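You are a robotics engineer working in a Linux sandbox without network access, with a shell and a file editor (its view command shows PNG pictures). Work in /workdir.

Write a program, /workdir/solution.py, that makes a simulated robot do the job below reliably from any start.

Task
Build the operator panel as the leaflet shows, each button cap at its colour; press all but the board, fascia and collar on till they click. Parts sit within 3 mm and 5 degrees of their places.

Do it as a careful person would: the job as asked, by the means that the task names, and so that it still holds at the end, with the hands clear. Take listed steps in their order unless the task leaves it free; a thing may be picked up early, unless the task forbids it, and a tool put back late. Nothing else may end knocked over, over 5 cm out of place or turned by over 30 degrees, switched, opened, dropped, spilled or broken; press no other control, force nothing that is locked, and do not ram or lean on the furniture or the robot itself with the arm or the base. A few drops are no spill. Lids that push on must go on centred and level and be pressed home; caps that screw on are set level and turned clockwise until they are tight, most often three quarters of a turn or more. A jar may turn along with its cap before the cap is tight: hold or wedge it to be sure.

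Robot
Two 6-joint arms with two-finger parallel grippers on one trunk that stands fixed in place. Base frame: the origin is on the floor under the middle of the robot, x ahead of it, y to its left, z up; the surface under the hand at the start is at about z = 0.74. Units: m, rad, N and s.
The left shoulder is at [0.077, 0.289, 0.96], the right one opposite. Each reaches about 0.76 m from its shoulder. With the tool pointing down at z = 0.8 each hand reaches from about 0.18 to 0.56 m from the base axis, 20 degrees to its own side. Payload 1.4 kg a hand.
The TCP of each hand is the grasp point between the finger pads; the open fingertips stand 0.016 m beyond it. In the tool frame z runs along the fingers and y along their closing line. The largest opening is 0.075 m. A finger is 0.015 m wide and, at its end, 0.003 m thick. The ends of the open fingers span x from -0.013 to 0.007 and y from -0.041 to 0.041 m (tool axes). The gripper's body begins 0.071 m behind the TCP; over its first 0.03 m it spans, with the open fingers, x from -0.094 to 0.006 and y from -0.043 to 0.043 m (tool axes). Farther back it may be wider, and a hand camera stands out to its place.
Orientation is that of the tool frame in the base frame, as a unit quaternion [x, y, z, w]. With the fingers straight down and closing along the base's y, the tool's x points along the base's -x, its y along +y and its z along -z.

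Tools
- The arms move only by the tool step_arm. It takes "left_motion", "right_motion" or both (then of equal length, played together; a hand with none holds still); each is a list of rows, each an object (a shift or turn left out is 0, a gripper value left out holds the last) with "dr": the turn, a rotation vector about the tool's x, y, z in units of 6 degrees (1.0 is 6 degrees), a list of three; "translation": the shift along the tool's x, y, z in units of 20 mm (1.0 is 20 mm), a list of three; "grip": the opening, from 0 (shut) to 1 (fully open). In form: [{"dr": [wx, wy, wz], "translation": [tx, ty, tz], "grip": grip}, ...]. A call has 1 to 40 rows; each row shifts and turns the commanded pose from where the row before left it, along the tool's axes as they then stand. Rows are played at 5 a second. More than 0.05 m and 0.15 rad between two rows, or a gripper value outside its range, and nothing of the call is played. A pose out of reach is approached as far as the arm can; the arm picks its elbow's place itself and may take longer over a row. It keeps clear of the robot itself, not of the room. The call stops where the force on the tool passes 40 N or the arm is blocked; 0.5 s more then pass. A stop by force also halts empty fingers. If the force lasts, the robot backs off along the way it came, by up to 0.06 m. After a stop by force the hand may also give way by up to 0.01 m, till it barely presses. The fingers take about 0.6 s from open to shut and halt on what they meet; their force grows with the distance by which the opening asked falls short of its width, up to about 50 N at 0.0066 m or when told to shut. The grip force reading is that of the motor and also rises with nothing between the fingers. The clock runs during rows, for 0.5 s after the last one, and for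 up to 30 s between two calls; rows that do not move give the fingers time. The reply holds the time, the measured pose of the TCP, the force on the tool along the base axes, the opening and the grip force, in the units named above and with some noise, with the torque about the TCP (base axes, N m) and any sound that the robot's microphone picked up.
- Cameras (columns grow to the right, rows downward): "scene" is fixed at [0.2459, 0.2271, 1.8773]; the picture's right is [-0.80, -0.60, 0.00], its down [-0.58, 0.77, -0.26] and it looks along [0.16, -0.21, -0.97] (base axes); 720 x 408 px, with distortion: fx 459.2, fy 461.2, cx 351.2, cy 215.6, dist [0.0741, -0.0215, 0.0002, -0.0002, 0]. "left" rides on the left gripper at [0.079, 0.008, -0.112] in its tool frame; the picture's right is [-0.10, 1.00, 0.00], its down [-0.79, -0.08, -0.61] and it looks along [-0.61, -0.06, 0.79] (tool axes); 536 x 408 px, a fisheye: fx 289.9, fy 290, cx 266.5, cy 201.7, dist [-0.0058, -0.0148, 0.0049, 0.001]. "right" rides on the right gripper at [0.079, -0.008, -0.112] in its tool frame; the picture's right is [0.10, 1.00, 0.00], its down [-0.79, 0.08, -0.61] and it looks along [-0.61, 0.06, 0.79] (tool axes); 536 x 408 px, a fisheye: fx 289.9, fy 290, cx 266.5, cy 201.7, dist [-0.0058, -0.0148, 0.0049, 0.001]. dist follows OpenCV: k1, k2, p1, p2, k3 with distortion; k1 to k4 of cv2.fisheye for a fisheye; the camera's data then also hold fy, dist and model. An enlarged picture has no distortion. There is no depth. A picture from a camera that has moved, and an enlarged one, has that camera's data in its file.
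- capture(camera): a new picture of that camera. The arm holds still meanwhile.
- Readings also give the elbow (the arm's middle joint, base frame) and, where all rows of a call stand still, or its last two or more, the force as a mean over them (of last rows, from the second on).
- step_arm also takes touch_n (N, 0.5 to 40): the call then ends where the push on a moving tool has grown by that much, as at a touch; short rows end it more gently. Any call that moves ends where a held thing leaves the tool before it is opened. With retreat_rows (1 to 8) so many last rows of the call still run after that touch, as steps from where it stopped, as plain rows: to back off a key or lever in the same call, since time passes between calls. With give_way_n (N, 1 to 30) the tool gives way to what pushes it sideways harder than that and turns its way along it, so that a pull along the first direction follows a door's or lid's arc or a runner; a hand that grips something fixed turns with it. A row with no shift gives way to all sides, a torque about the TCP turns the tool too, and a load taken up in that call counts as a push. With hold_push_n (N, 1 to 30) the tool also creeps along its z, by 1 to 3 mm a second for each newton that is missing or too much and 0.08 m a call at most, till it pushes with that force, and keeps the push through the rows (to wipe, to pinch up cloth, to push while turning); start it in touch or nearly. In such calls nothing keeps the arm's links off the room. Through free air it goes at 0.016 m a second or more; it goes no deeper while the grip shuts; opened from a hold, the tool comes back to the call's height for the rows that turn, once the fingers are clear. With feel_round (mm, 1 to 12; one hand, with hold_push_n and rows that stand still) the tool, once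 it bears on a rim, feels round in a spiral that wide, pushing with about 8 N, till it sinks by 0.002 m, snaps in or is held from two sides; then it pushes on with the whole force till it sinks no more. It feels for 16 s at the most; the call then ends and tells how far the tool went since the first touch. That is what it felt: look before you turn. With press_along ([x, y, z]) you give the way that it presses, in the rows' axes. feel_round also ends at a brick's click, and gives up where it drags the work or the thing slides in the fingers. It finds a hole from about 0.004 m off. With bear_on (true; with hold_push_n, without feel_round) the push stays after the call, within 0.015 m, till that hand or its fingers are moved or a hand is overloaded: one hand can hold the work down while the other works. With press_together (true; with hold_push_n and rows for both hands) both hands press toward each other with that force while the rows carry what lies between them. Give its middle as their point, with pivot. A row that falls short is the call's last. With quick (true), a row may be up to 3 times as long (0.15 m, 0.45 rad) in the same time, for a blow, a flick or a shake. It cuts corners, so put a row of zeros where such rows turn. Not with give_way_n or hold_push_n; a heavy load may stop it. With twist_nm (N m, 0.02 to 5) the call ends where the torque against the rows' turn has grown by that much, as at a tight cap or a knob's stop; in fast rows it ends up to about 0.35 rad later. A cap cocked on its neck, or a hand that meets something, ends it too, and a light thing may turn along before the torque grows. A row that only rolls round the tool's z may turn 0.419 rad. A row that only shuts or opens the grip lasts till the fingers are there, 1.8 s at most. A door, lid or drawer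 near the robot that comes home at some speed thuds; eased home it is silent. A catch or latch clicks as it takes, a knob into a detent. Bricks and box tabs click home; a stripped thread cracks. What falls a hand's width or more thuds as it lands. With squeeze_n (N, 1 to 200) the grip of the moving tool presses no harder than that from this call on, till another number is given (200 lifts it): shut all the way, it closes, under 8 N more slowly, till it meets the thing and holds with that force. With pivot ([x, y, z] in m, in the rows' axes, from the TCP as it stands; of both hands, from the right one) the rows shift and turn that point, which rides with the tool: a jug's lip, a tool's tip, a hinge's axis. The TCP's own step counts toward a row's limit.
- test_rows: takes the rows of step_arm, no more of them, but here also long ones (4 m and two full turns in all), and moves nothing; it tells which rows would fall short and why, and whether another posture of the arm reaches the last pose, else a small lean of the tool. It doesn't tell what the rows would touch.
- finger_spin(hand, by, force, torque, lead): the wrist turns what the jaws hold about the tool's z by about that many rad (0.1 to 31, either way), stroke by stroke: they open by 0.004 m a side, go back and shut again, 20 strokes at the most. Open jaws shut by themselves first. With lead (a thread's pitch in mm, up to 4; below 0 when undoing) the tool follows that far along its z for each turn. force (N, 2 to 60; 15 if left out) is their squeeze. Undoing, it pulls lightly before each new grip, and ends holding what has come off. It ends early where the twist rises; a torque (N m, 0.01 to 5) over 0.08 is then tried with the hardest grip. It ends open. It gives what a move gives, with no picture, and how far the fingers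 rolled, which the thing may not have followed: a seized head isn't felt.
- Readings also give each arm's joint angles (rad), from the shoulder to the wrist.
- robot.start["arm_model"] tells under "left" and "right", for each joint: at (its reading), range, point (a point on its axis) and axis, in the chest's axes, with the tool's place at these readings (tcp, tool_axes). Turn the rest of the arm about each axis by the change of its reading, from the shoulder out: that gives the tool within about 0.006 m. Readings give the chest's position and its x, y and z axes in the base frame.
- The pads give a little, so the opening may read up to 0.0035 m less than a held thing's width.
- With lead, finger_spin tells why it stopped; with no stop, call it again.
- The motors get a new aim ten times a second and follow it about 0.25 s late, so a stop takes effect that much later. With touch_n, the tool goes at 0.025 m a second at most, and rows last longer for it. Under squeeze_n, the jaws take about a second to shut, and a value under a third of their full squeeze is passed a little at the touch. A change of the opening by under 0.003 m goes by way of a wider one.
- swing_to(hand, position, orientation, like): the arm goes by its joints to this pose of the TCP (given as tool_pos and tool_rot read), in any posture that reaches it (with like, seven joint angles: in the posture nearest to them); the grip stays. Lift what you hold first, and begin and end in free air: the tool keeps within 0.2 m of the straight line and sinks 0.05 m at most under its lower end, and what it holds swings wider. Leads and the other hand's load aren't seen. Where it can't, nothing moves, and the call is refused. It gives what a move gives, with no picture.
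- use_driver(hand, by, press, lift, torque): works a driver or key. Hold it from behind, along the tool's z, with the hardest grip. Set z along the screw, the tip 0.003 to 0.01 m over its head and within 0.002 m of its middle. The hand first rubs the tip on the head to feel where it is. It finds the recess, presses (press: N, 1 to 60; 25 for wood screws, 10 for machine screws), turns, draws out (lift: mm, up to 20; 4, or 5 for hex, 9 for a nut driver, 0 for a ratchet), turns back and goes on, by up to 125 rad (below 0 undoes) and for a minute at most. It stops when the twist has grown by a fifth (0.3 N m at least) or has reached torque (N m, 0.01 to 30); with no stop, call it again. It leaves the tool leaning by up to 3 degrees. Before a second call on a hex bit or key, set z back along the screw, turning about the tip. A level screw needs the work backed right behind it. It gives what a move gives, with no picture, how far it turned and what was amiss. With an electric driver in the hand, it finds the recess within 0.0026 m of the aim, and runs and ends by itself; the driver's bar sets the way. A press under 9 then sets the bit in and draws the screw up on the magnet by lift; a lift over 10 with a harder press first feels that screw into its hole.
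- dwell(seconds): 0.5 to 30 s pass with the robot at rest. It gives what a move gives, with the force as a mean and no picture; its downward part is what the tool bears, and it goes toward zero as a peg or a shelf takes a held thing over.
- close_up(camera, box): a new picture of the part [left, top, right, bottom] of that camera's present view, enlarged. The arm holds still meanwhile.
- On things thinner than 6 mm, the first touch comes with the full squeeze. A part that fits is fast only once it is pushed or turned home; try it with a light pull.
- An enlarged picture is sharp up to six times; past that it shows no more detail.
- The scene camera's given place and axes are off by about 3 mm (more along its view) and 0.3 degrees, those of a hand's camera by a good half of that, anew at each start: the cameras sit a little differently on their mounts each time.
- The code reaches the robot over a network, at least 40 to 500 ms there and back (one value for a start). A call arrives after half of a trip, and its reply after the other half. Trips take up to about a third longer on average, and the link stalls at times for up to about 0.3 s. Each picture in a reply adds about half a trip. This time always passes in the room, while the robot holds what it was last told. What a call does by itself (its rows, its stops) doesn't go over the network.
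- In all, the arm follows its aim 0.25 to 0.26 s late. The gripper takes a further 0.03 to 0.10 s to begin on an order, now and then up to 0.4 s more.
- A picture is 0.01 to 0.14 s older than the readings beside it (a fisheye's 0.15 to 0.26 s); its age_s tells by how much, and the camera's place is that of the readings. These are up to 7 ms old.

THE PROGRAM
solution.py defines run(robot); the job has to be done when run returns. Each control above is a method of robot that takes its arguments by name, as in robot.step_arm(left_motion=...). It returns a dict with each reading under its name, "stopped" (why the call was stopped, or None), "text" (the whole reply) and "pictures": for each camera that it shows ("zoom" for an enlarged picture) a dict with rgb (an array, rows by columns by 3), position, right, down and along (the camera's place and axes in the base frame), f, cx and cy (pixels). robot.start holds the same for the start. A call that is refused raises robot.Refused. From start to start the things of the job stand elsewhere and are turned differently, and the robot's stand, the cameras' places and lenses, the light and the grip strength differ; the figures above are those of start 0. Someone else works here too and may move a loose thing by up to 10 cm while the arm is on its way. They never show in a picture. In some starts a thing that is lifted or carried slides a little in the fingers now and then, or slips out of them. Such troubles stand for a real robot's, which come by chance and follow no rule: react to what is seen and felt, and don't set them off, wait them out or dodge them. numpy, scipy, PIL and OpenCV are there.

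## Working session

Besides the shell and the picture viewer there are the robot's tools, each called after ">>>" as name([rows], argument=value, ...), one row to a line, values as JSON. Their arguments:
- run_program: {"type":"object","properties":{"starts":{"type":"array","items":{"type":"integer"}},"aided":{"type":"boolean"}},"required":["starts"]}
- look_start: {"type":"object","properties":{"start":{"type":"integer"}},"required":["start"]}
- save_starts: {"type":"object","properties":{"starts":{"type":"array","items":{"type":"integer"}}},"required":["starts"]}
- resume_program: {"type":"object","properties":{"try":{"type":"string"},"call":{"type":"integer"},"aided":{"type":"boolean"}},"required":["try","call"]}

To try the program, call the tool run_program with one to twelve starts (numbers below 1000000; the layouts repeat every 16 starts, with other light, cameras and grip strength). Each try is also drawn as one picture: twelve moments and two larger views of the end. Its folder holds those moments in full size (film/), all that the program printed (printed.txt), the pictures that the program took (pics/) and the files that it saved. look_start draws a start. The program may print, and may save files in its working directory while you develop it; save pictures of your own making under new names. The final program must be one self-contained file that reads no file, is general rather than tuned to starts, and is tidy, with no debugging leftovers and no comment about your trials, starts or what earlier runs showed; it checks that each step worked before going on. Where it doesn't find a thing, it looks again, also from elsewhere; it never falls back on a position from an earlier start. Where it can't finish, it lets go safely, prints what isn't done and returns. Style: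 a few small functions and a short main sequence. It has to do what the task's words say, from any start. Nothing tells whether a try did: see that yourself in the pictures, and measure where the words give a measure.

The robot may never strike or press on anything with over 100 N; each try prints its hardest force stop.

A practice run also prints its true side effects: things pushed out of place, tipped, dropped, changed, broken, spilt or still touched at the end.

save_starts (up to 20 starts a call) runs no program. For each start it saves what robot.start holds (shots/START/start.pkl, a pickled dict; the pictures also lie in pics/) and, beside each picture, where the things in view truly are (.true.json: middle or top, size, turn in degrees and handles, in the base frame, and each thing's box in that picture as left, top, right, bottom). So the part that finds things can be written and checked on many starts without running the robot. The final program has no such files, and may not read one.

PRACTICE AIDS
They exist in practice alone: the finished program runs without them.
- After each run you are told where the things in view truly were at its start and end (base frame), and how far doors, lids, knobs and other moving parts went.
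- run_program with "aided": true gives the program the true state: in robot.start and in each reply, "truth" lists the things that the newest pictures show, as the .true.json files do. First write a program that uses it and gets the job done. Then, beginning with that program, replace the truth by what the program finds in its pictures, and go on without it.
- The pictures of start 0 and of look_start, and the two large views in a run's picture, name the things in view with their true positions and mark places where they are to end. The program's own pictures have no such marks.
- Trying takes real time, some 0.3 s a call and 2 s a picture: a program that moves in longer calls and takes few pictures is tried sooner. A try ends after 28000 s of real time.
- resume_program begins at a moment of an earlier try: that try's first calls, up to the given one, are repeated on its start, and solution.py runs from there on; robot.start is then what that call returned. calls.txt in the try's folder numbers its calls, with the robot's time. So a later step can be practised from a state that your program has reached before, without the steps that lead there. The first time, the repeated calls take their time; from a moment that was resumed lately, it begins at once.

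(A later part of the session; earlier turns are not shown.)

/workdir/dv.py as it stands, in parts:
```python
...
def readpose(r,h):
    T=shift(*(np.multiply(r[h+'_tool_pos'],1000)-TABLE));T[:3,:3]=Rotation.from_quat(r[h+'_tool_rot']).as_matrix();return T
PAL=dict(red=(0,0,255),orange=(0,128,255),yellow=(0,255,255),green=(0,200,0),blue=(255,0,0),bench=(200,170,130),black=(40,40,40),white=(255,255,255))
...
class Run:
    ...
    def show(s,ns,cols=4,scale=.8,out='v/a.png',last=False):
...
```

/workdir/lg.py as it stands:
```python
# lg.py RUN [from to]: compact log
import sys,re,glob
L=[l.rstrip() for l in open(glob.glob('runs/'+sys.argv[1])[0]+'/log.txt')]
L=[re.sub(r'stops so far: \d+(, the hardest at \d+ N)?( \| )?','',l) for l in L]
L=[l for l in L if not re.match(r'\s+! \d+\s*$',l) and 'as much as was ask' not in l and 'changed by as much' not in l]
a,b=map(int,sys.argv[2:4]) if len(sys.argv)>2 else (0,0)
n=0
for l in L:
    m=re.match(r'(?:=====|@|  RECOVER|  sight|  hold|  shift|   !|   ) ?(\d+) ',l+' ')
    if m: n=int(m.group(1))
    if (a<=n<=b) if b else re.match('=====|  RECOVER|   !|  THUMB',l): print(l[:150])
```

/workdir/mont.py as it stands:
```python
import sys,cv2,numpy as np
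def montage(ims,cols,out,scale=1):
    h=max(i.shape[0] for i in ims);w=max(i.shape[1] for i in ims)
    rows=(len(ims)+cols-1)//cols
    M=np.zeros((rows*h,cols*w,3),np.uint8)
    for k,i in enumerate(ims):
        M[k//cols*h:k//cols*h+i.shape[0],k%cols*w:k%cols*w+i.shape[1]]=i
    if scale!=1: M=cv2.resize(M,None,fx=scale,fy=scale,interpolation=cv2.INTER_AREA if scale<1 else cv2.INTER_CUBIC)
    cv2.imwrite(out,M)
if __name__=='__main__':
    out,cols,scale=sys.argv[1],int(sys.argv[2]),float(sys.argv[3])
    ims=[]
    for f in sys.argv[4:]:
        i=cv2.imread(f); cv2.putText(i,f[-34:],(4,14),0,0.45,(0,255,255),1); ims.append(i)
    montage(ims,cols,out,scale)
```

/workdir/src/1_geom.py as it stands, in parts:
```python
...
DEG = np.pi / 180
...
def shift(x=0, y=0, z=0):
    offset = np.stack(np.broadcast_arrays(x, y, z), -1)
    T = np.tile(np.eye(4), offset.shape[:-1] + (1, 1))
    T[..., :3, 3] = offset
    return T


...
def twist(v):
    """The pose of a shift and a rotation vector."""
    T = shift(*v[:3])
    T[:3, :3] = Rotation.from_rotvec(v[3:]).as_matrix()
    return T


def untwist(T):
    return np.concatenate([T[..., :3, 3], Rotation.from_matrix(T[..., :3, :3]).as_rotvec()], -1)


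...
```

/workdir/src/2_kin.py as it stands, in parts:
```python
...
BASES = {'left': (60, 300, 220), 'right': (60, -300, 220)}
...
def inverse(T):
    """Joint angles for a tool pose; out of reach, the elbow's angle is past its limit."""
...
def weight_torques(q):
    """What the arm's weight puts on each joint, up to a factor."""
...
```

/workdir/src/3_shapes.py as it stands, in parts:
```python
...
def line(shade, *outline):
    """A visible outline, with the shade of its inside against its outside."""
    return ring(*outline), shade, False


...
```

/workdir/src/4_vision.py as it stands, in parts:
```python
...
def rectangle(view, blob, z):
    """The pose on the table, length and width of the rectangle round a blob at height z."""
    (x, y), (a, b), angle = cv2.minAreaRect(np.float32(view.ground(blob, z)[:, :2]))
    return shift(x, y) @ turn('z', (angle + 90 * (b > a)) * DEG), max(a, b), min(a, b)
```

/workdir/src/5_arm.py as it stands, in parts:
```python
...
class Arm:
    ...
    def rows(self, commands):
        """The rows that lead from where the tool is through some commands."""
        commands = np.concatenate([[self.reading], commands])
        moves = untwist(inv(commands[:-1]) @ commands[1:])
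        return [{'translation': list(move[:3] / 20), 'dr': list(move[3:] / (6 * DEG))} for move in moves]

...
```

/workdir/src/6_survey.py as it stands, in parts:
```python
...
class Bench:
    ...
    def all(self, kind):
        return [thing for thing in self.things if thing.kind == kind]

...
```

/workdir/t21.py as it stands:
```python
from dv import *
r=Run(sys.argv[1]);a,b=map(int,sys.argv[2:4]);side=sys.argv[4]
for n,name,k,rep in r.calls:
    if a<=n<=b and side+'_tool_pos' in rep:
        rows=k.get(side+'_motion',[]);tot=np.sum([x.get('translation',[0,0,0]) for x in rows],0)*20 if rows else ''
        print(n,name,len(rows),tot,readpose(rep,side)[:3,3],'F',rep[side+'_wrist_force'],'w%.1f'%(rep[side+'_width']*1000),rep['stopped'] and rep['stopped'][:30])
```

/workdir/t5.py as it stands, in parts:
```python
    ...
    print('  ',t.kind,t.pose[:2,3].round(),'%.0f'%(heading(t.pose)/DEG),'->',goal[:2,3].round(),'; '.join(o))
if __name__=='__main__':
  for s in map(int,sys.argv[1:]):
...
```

```bash
cd /workdir && cat > t22.py <<'E'
from dv import *
def series(run,side):
    r=Run(run);base=shift(*BASES[side]);cmd=readpose(r.d['start'],side);out=[];prev=inverse(inv(base)@cmd);valid=0
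    for n,name,k,rep in r.calls:
        if side+'_tool_pos' not in rep: continue
        rd=readpose(rep,side);q=inverse(inv(base)@rd);rows=k.get(side+'_motion')
        if rows:
            path=[cmd]
            for x in rows: path.append(path[-1]@twist(np.r_[np.multiply(x.get('translation',[0,0,0]),20),np.multiply(x.get('dr',[0,0,0]),6*DEG)]))
            cmd=path[-1];qs=inverse(inv(base)@np.array(path))
            if 'now the measured' in rep['text']: cmd=rd;valid+=1
            elif rep['stopped']:
                a,b=path[0],path[-1];d=(b-a)[:3,3];t=(rd-a)[:3,3]@d/(d@d);cmd=a@twist(untwist(inv(a)@b)*t);valid+=1
            else: out.append(dict(n=n,q=q,qs=qs,prev=prev,valid=valid,F=rep[side+'_wrist_force'],touch='touch_n' in k,w=rep[side+'_width']))
        prev=q
    return out
def scatter(x,y,c,lim,title,W=260,H=240):
    im=np.full((H,W,3),255,np.uint8);x=np.asarray(x,float)
    for g in np.arange(np.ceil(-lim),lim): cv2.line(im,(0,int(H/2-g/lim*H/2)),(W,int(H/2-g/lim*H/2)),(200,200,200),1)
    for a,b,d in zip((x-x.min())/np.ptp(x)*(W-10)+5,H/2-np.asarray(y)/lim*H/2,c): cv2.circle(im,(int(a),int(np.clip(b,0,H))),2,(0,0,255) if d>0.5 else (255,0,0) if d<-0.5 else (0,160,0),-1)
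    cv2.putText(im,title,(3,14),0,.45,(0,0,0));cv2.rectangle(im,(0,0),(W-1,H-1),(0,0,0));return im
if __name__=='__main__':
  R=[]
  for run,side in (('023_start1','left'),('023_start5','left'),('023_start5','right'),('023_start9','right')):
    S=series(run,side);row=[]
    for j in range(6):
        lag=np.array([s['qs'][-1,j]-s['q'][j] for s in S])/DEG
        d=np.array([s['qs'][-1,j]-s['qs'][max(len(s['qs'])-5,0),j] for s in S])/DEG
        row.append(scatter(range(len(S)),lag,d,2,'%s %s j%d'%(run[4:],side,j)))
    R.append(np.hstack(row))
  cv2.imwrite('v/a.png',np.vstack(R))
E
python t22.py
```

```text
(no output)
```

View /workdir/v/a.png

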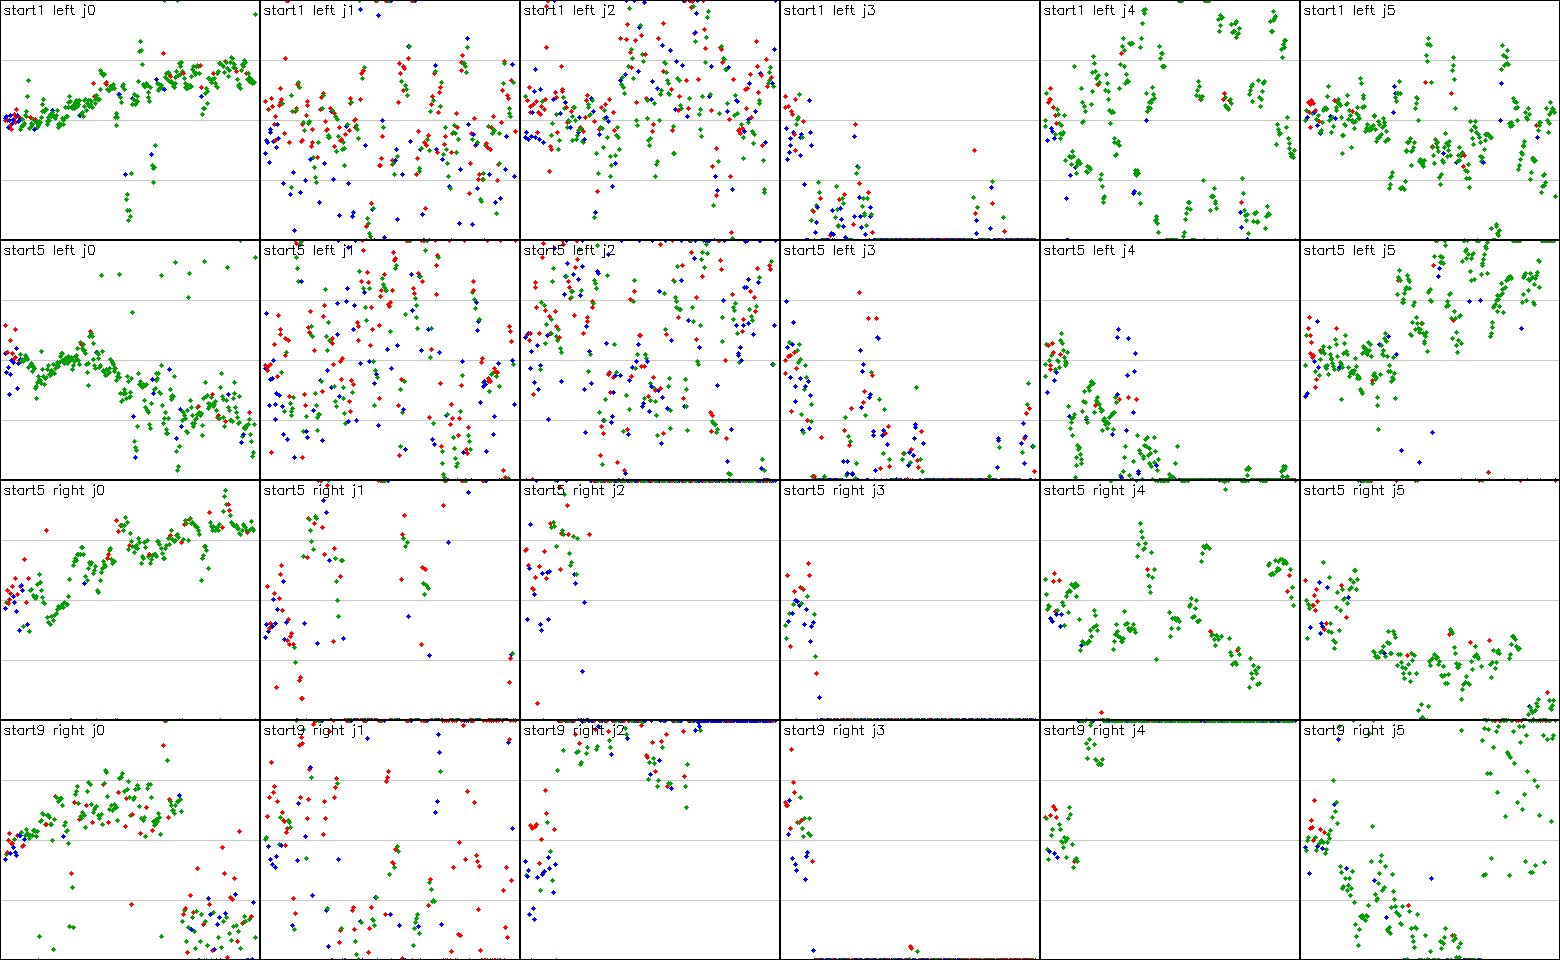

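```bash
cd /workdir && cat > t23.py <<'E'
from dv import *
r=Run(sys.argv[1]);side=sys.argv[2];a,b=map(int,sys.argv[3:5]);base=shift(*BASES[side]);prev=None
for n,name,k,rep in r.calls:
    if side+'_tool_pos' not in rep: continue
    rd=readpose(rep,side);q=inverse(inv(base)@rd);rows=k.get(side+'_motion')
    if rows and a<=n<=b:
        path=[prev]
        for x in rows: path.append(path[-1]@twist(np.r_[np.multiply(x.get('translation',[0,0,0]),20),np.multiply(x.get('dr',[0,0,0]),6*DEG)]))
        qs=inverse(inv(base)@np.array(path))
        print(n,len(rows),'T' if 'touch_n' in k else ' ','ask',(qs[-1]-qs[0])/DEG,'miss',(q-qs[-1])/DEG,np.round((rd-path[-1])[:3,3],1))
    prev=rd
E
python t23.py 023_start5 left 657 720 | cut -c1-170
```

```text
659 38   ask [-102.31   60.2   -43.03  -47.47    2.29    0.5 ] miss [-0.11  0.32 -1.06  0.45 -0.08  0.07] [ 0.  -3.   2.2]
662 4   ask [-0.15  1.    2.99 -3.69  0.26  0.21] miss [ 0.12 -0.55  0.78 -0.31 -0.08 -0.06] [0.4 1.5 1.4]
663 2   ask [-0.08  0.65 -1.2   0.61 -0.05  0.01] miss [-0.02  0.06  0.33 -0.29  0.1  -0.03] [-0.3  0.7 -2.1]
666 3   ask [-0.13  1.06  0.55 -1.59  0.08  0.1 ] miss [ 0.1  -0.28 -0.11  0.21 -0.07  0.03] [ 1.  -0.2  3.1]
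667 2   ask [-0.03  0.33 -0.3   0.14 -0.09 -0.02] miss [ 0.08  0.15  0.25 -0.2  -0.03 -0.04] [ 0.1  1.3 -2.6]
668 2   ask [-0.08  0.05 -0.18 -0.08  0.03  0.04] miss [-0.03  0.11 -0.06 -0.11  0.03 -0.01] [ 0.  -0.5 -0.6]
669 4   ask [0. 0. 0. 0. 0. 0.] miss [-0.03  0.12 -0.25  0.25  0.2  -0.02] [ 0.2  0.2 -0.1]
670 5   ask [ 0.06 -2.74 -1.68  4.43 -0.03 -0.05] miss [ 0.02  0.84  0.25 -0.14 -0.07 -0.08] [-1.5  2.9 -9.3]
671 23   ask [ 36.36 -33.3   47.2  -14.29   1.78   2.43] miss [ 0.03 -1.37  0.32 -0.17 -0.29 -0.09] [ 1.2 -1.1  8.6]
674 4   ask [-0.09  2.35  0.58 -1.75  0.35  0.2 ] miss [-0.09  0.14 -0.1  -0.07 -0.14  0.25] [ 0.1 -1.4 -0.4]
675 2   ask [ 0.11  0.76  0.6  -1.32  0.09 -0.28] miss [-0.03 -0.04  0.05  0.25  0.11  0.05] [-1.1  0.5 -0.3]
676 2   ask [ 0.03  0.07 -0.02 -0.31 -0.11 -0.05] miss [-0.04  0.3  -0.16  0.28  0.22  0.17] [-0.7  0.5 -1.8]
677 2   ask [ 0.04 -0.22  0.21 -0.42 -0.22 -0.17] miss [-0.04  0.16 -0.09 -0.05  0.09  0.17] [ 0.3 -0.4 -0.7]
678 4 T ask [ 0.03  0.9   0.76 -1.68 -0.08 -0.16] miss [ 0.03 -0.5  -0.18 -0.14  0.09 -0.21] [ 3.  -0.7  4.8]
679 20   ask [-0.01  0.97  0.56 -1.53  0.    0.01] miss [ 0.   -0.76 -0.52  0.63 -0.08 -0.04] [ 2.5 -1.3  7.4]
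680 39   ask [-0.01  0.98  0.55 -1.53  0.    0.01] miss [ 0.01  0.55 -0.   -1.49  0.06  0.15] [ 4.2 -1.7 -2. ]
681 20   ask [ 0. -0.  0. -0. -0. -0.] miss [-0.04 -0.14  0.33 -0.45 -0.03  0.02] [-0.1 -0.4  0.1]
682 20   ask [ 0. -0.  0. -0. -0. -0.] miss [ 0.06 -0.    0.03 -0.04  0.    0.06] [ 0.1  0.4 -0.1]
683 4   ask [0. 0. 0. 0. 0. 0.] miss [-0.01 -0.03  0.12  0.15  0.03 -0.1 ] [-1.2  0.6 -0.6]
684 7   ask [ 0.05 -4.59 -3.16  7.77 -0.03 -0.04] miss [ 0.05  1.19  0.1   0.9  -0.01  0.02] [ -6.1   3.1 -10.7]
685 9   ask [  1.16  15.77 -33.06  37.38  -3.36  -0.22] miss [-0.03 -1.14  0.47  0.09  0.1  -0.  ] [-0.6  0.3  6.5]
688 4   ask [-0.05  2.02  1.55 -3.09 -0.08  0.15] miss [ 0.11  0.11 -0.87  0.36 -0.07 -0.2 ] [ 3.  -0.4  2.8]
689 2   ask [-0.11 -0.13  0.72 -0.17  0.08  0.13] miss [ 0.02  0.41 -0.24  0.12 -0.03 -0.15] [-0.1  0.3 -2.1]
690 5 T ask [-0.04  0.57  1.77 -2.64  0.03  0.17] miss [-0.02  0.27 -0.51  0.87 -0.11 -0.11] [-1.6  0.3  0.2]
691 20   ask [-0.    0.23  0.3  -0.53  0.    0.  ] miss [ 0.18 -0.24 -0.04  0.29 -0.02 -0.05] [0.2 1.4 2. ]
692 20   ask [-0.    0.23  0.3  -0.53  0.    0.  ] miss [ 0.12 -0.05 -0.7   0.72 -0.12  0.01] [1.1 0.1 3.3]
693 20   ask [-0.    0.23  0.3  -0.53  0.    0.  ] miss [-0.11  0.09 -0.84  0.76  0.01 -0.  ] [ 0.8 -1.3  2.9]
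694 6   ask [ 0.04 -2.17 -4.29  6.46 -0.01 -0.03] miss [ 0.07  0.51  1.85 -2.12  0.05  0.04] [ -1.1   1.2 -11.9]
697 23   ask [ 64.95 -45.06  28.99  25.41  -0.15  -2.68] miss [ 0.22 -0.1  -0.56  0.52 -0.24 -0.47] [-0.4  0.3  2.8]
702 23   ask [-65.33  45.13 -28.89 -25.77   0.77   3.04] miss [ 0.08 -0.35 -0.63  0.41 -0.3  -0.06] [ 1.9 -1.1  5.3]
705 5   ask [-0.04  4.51 -2.24 -1.77  0.22  0.05] miss [-0.08  0.29  0.17 -0.17  0.07  0.06] [-1.  -0.1 -2.9]
706 2   ask [ 0.07 -0.22 -0.07  0.01 -0.16 -0.04] miss [ 0.07  0.15 -0.19  0.07  0.1   0.02] [ 0.7  0.6 -0.3]
709 3   ask [-0.05  0.62  1.91 -2.73 -0.05 -0.01] miss [ 0.01 -0.03 -0.57  0.55 -0.    0.05] [ 0.8 -0.3  2.6]
710 2   ask [-0.01  0.12  0.17 -0.17 -0.07 -0.07] miss [-0.01 -0.1   0.37 -0.27  0.16  0.09] [-0.5  0.5 -0.8]
711 4   ask [0. 0. 0. 0. 0. 0.] miss [ 0.01 -0.01  0.07 -0.19 -0.08 -0.01] [ 0.4 -0.3 -0.2]
712 5   ask [ 0.03 -1.92 -3.48  5.41 -0.   -0.03] miss [-0.03  0.67  0.88 -0.72  0.03  0.06] [-2.8  0.9 -8.9]
713 6   ask [-0.18 -4.06  4.81 -1.66 -0.2   0.09] miss [-0.14 -0.36 -0.43  0.7   0.01 -0.01] [-0.4 -1.   4.6]
716 3   ask [ 0.01  0.79  1.87 -2.51  0.1   0.12] miss [-0.03 -0.6  -0.3   0.02 -0.15 -0.12] [ 2.4 -1.6  5.7]
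717 3   ask [ 0.07  1.1   1.05 -1.34  0.03  0.01] miss [ 0.08  0.19 -0.04  0.11  0.03 -0.02] [-0.4  1.  -1.3]
718 2   ask [-0.08 -0.12  0.14 -0.29 -0.03  0.03] miss [ 0.08  0.09 -0.07  0.1  -0.05 -0.02] [-0.1  0.6 -0.4]
719 4 T ask [-0.09  0.58  0.99 -1.7   0.05  0.03] miss [-0.01  0.02 -0.83  0.83 -0.01  0.06] [ 0.9 -0.6  3.3]
720 20   ask [-0.01  0.62  0.78 -1.4   0.    0.01] miss [ 0.   -0.04  0.03  0.26  0.05 -0.11] [-1.   0.7  0.2]
```

```bash
cd /workdir && cat > t24.py <<'E'
from dv import *
D=[]
for run in ('023_start1','023_start3','023_start5','023_start9'):
  r=Run(run)
  for side in BASES:
    base=shift(*BASES[side]);prev=None;last=None
    for n,name,k,rep in r.calls:
        if side+'_tool_pos' not in rep: continue
        rd=readpose(rep,side);q=inverse(inv(base)@rd);rows=k.get(side+'_motion')
        if rows and prev is not None:
            path=[prev]
            for x in rows: path.append(path[-1]@twist(np.r_[np.multiply(x.get('translation',[0,0,0]),20),np.multiply(x.get('dr',[0,0,0]),6*DEG)]))
            qs=inverse(inv(base)@np.array(path));ask=(qs[-1]-qs[0])/DEG;got=(q-qs[0])/DEG
            free=len(rows)<8 and 'touch_n' not in k and not rep['stopped'] and 'grip' not in rows[0]
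            if free and last is not None: D.append(np.r_[ask,got,last,(rd-path[-1])[:3,3],(path[-1]-prev)[:3,3],weight_torques(q)])
            last=got if free else None
        elif name=='dwell' and prev is not None and norm((rd-prev)[:3,3])>0.05: D2=globals().setdefault('D2',[]);D2.append(norm((rd-prev)[:3,3]))
        prev=rd
D=np.array(D);ask,got,last,miss,want,w=D[:,:6],D[:,6:12],D[:,12:18],D[:,18:21],D[:,21:24],D[:,24:]
print(len(D),'dwell creep pct',np.percentile(D2,[50,90,99]))
for j in range(6):
    same=(ask[:,j]*last[:,j]>0)&(abs(last[:,j])>.3)&(abs(ask[:,j])>.15);rev=(ask[:,j]*last[:,j]<0)&(abs(last[:,j])>.3)&(abs(ask[:,j])>1.2)
    e=(got-ask)[:,j]*np.sign(ask[:,j])
    print(j,'same',same.sum(),np.percentile(e[same],[10,50,90]) if same.any() else '','rev',rev.sum(),np.percentile(e[rev],[10,50,90]) if rev.any() else '')
    for lo,hi in((0,.1),(.1,.2),(.2,.4),(.4,.8),(.8,1.2)):
        m=(ask[:,j]*last[:,j]<0)&(abs(last[:,j])>.3)&(abs(ask[:,j])>lo)&(abs(ask[:,j])<hi)
        if m.sum()>3: print('     rev ask',lo,hi,m.sum(),'got',np.percentile((got*np.sign(ask))[m,j],[10,50,90]))
ok=((ask*last>0)&(abs(last)>.3))[:,1:4].all(1)&(want[:,2]<-2)
print('mono',ok.sum(),np.percentile(norm(miss[ok,:2],axis=1),[50,80,95]),np.percentile(miss[ok,2],[5,50,95]))
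o=~ok&(want[:,2]<-2);print('other',o.sum(),np.percentile(norm(miss[o,:2],axis=1),[50,80,95]),np.percentile(miss[o,2],[5,50,95]))
E
python t24.py; grep -n -B2 -A4 feel_round x/e3.py | cut -c1-200; ls runs | tr '\n' ' ' | cut -c1-100
```

```text
665 dwell creep pct [0.1  0.45 2.62]
0 same 36 [-0.4  -0.05  0.38] rev 10 [-0.55 -0.06  0.17]
     rev ask 0 0.1 14 got [-0.08  0.04  0.17]
     rev ask 0.1 0.2 16 got [0.01 0.07 0.17]
     rev ask 0.2 0.4 4 got [-0.19  0.14  0.2 ]
1 same 188 [-0.29  0.02  0.36] rev 20 [-0.93 -0.47  0.21]
     rev ask 0 0.1 39 got [-0.25 -0.03  0.07]
     rev ask 0.1 0.2 22 got [-0.22 -0.01  0.1 ]
     rev ask 0.2 0.4 35 got [-0.16  0.01  0.17]
     rev ask 0.4 0.8 24 got [0.08 0.21 0.68]
     rev ask 0.8 1.2 5 got [0.29 0.48 1.27]
2 same 176 [-0.67 -0.02  0.62] rev 43 [-0.89 -0.24  1.06]
     rev ask 0 0.1 29 got [-0.7  -0.07  0.18]
     rev ask 0.1 0.2 26 got [-0.56  0.01  0.22]
     rev ask 0.2 0.4 57 got [-0.13  0.04  0.5 ]
     rev ask 0.4 0.8 66 got [-0.02  0.42  1.54]
     rev ask 0.8 1.2 30 got [0.26 1.06 1.76]
3 same 226 [-0.56 -0.04  0.51] rev 28 [-0.58 -0.25  0.97]
     rev ask 0 0.1 38 got [-0.33  0.01  0.23]
     rev ask 0.1 0.2 39 got [-0.34 -0.05  0.33]
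     rev ask 0.2 0.4 53 got [-0.06  0.1   0.58]
     rev ask 0.4 0.8 59 got [-0.1   0.37  1.18]
     rev ask 0.8 1.2 16 got [0.6  0.78 1.82]
4 same 36 [-0.2   0.09  0.28] rev 5 [-0.54 -0.4  -0.04]
     rev ask 0 0.1 20 got [-0.11  0.02  0.1 ]
     rev ask 0.1 0.2 23 got [-0.09  0.03  0.15]
     rev ask 0.2 0.4 38 got [-0.    0.12  0.27]
     rev ask 0.4 0.8 9 got [0.02 0.21 0.6 ]
5 same 28 [-0.42 -0.08  0.25] rev 8 [-0.46 -0.18  0.8 ]
     rev ask 0 0.1 15 got [-0.15 -0.07  0.07]
     rev ask 0.1 0.2 31 got [-0.09  0.05  0.19]
     rev ask 0.2 0.4 48 got [-0.03  0.13  0.34]
mono 86 [0.79 1.23 1.85] [-1.94 -0.06  1.36]
other 155 [1.18 2.11 2.91] [-4.01  0.87  6.69]
35-    a.step([{'translation':list(dn*2/20)}]*10,touch_n=4);print('touch',err(a,goal@h.tool),a.force,said(a.reply))
36-    v=measure(a,bench,h)
37:    a.step([{}]*5,hold_push_n=8,feel_round=4,press_along=list(dn));print('feel',err(a,goal@h.tool),a.force,said(a.reply))
38-    v=measure(a,bench,h)
39-    a.step([{'grip':st.grasp.opening/75},{},{},{}]);print('open',err(a,goal@h.tool),a.force,said(a.reply))
40-    a.go(shift(z=70)@a.pose,step=10)
41-    b.pose=goal;v=a.look(H.body(),10);T,q,_=v.fit(b.pieces,goal,np.array([3,3,5,.05,.05,.03]),[H]);T2,q2,_=v.fit(H.pieces,H.pose,np.array([2,2,2,.01,.01,.01]),[b]);print(v.n,q,q2,tw(inv(T2)@T))
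002_start1 003_start4 004_start4 005_start4 006_start0 006_start1 006_start2 006_start3 006_start4 0
```

```bash
cd /workdir && python t21.py 023_start9 170 179 left | cut -c1-140; python - <<'E'
from dv import *
ims=[]
for run,n in (('023_start3',728),('023_start9',627),('023_start5',360),('023_start9',747),('023_start1',529),('023_start9',755)):
    r=Run(run);r.show([n],1,1,out='v/t.png',last=True);ims.append(cv2.imread('v/t.png'))
montage(ims,3,'v/a.png',.9)
E
```

```text
170 dwell 0  [379.4 154.   34.8] F [0.3, -0.4, 0.6] w75.0 None
172 step_arm 3 [ 3.2  -2.36 10.99] [379.6 153.5  33.2] F [0.5, 0.9, 5.6] w75.0 None
173 step_arm 3 [ 2.71 -1.03  8.48] [379.6 153.5  32.1] F [-0.2, 0.9, 12.7] w75.0 None
174 step_arm 2 [ 2.43 -0.99  7.42] [379.4 153.6  31.7] F [-0.3, 1.0, 18.1] w75.0 None
175 step_arm 2 [ 2.22 -0.77  7.07] [379.2 153.4  31.1] F [-2.3, 2.5, 22.6] w75.0 None
176 step_arm 2 [ 2.24 -0.55  6.45] [379.2 153.3  30.5] F [-3.3, 2.3, 27.8] w75.0 None
177 step_arm 4 [0 0 0] [379.9 150.9  30.6] F [-5.0, 2.2, 27.2] w0.0 None
178 step_arm 4 [0 0 0] [384.8 150.1  35.1] F [0.4, -0.1, 1.0] w75.0 None
179 step_arm 7 [-10.46   2.38 -38.54] [384.8 150.4  35.1] F [0.7, 0.0, 3.2] w74.9 None
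```

View /workdir/v/a.png

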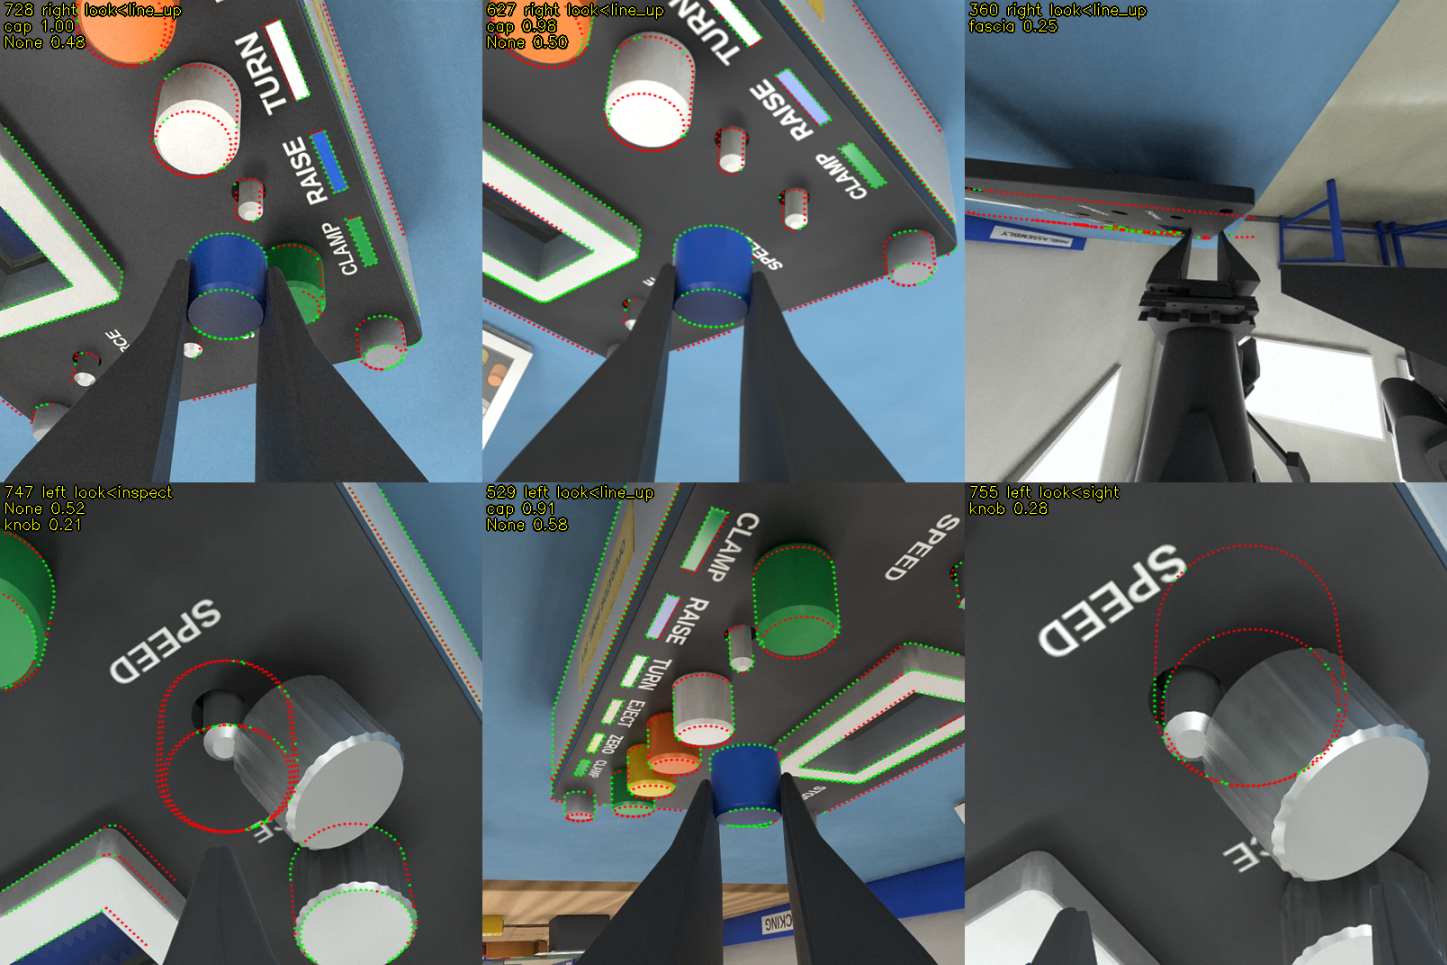

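```bash
cd /workdir && python lg.py 023_start5 364 430 | grep -v sight; python lg.py 023_start3 240 288| grep -v sight;  python lg.py 023_start9 349 397| grep -v sight; python - <<'E'
from dv import *
ims=[]
for run,ns in (('023_start5',(353,360,364,368,387,394)),):
  r=Run(run)
  for n in ns:
    n=min(r.views,key=lambda m:abs(m-n));r.show([n],1,1,out='v/t.png');ims.append(cv2.imread('v/t.png'))
montage(ims,3,'v/a.png',.8)
E
```

```text
  RECOVER 364 the fascia is not seen in the hand
  hold 368 q0.73 -0.3 -0.0 -0.1 0.2 2.8 -0.2
  lined 1.0 0.9 3.7 -0.1 -0.2 0.1
    371 touch 3.0 : 0.7 -0.6 -1.3 0.1 -0.2 -0.0 F -2.5 -0.3 0.4
===== 376 fascia r p50 w35 [ 608. -276.] -> [416. 324.] aside
  picked w34.2 -1.6 -0.7 -0.1
  hold 394 q0.37 0.2 0.1 -0.0 0.2 0.0 0.3
  lined -0.4 -0.2 4.5 0.1 0.1 -0.1
    401 touch 3.0 : -0.6 -3.8 -1.6 -0.7 0.7 -0.1 F -0.1 -0.9 -0.1
===== 403 fascia l p50 w35 [416. 324.] -> [506.  57.] FINAL
  picked w34.2 -0.2 0.8 -0.2
  hold 418 q0.25 0.1 -0.1 0.1 -0.3 -0.2 -0.1
  shift 418 q0.84 1.5 -1.8 0.9 | 0.0 0.0 -0.4
  lined -0.3 0.4 26.3 0.3 0.1 0.1
    425 touch 3.0 : 0.7 3.4 21.6 1.0 -0.1 -0.0 F -0.6 -0.7 -2.2
    426 press 8.0 1.0 0.0 : -0.1 3.4 6.0 1.3 0.1 0.2 F -1.1 -0.2 -2.3
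    427 touch 3.0 : 0.7 3.5 2.1 1.1 -0.3 0.1 F -0.6 -0.1 -1.4
@240
===== 240 fascia r p10 w70 [ 542. -231.] -> [ 512. -276.] aside
  picked w69.3 -0.3 -0.4 -0.2
  hold 253 q0.95 -0.0 -0.1 -0.1 0.0 0.2 -0.1
  lined -0.9 -0.2 1.7 0.1 0.2 -0.1
    257 touch 3.0 : -0.1 0.0 1.1 0.1 0.1 0.1 F -1.0 -0.5 -0.3
===== 259 fascia r p40 w35 [ 512. -276.] -> [475.  41.] FINAL
  picked w34.2 -0.3 -0.6 0.0
  hold 278 q0.58 0.5 0.0 -0.2 -0.3 -0.2 0.1
  shift 278 q0.75 0.2 -0.1 -0.0 | 0.0 -0.0 0.0
  lined -0.2 0.6 30.1 0.2 0.3 -0.0
    281 touch 3.0 : 1.0 -0.3 24.7 -0.2 -0.1 -0.2 F -0.9 1.0 -0.9
    282 press 8.0 1.0 0.0 : -0.1 -0.9 9.8 -0.6 0.3 0.1 F -0.7 0.8 -2.0
    283 touch 3.0 : 0.3 -0.0 3.6 -0.4 -0.0 0.1 F 2.0 2.5 -1.2
    284 press 4.6 2.0 4.0 : -0.7 2.2 0.5 0.0 0.1 0.1 F -1.3 0.2 -1.4
    285 touch 3.0 : -0.6 1.9 -0.0 -0.0 0.1 0.2 F -4.0 -1.3 -1.8
===== 349 fascia r p45 w70 [ 600. -277.] -> [416. 276.] aside
  picked w69.3 1.0 1.2 0.0
  hold 364 q0.82 0.3 -0.1 -0.0 0.2 -0.2 -0.1
  lined 0.1 -0.1 3.1 -0.0 -0.1 0.1
    367 touch 3.0 : -1.8 -0.8 0.6 -0.2 0.3 -0.1 F -0.5 0.1 0.2
===== 369 fascia l p40 w35 [416. 276.] -> [530.  48.] FINAL
  picked w34.2 0.1 -0.2 -0.2
  hold 385 q0.73 0.3 -0.3 -0.1 -0.1 0.0 -0.2
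  shift 385 q0.75 1.8 -0.7 1.2 | 0.1 0.1 0.3
  lined 0.3 -0.3 31.0 0.0 0.1 -0.1
    392 touch 3.0 : 0.3 3.7 23.3 1.1 0.4 0.0 F -1.5 -0.7 -2.4
    393 press 8.0 1.0 0.0 : -1.5 3.0 11.7 1.4 0.7 -0.2 F 0.0 0.2 -1.8
    394 touch 3.0 : -0.7 1.5 2.3 1.0 0.4 -0.4 F -2.3 0.6 -2.3
```

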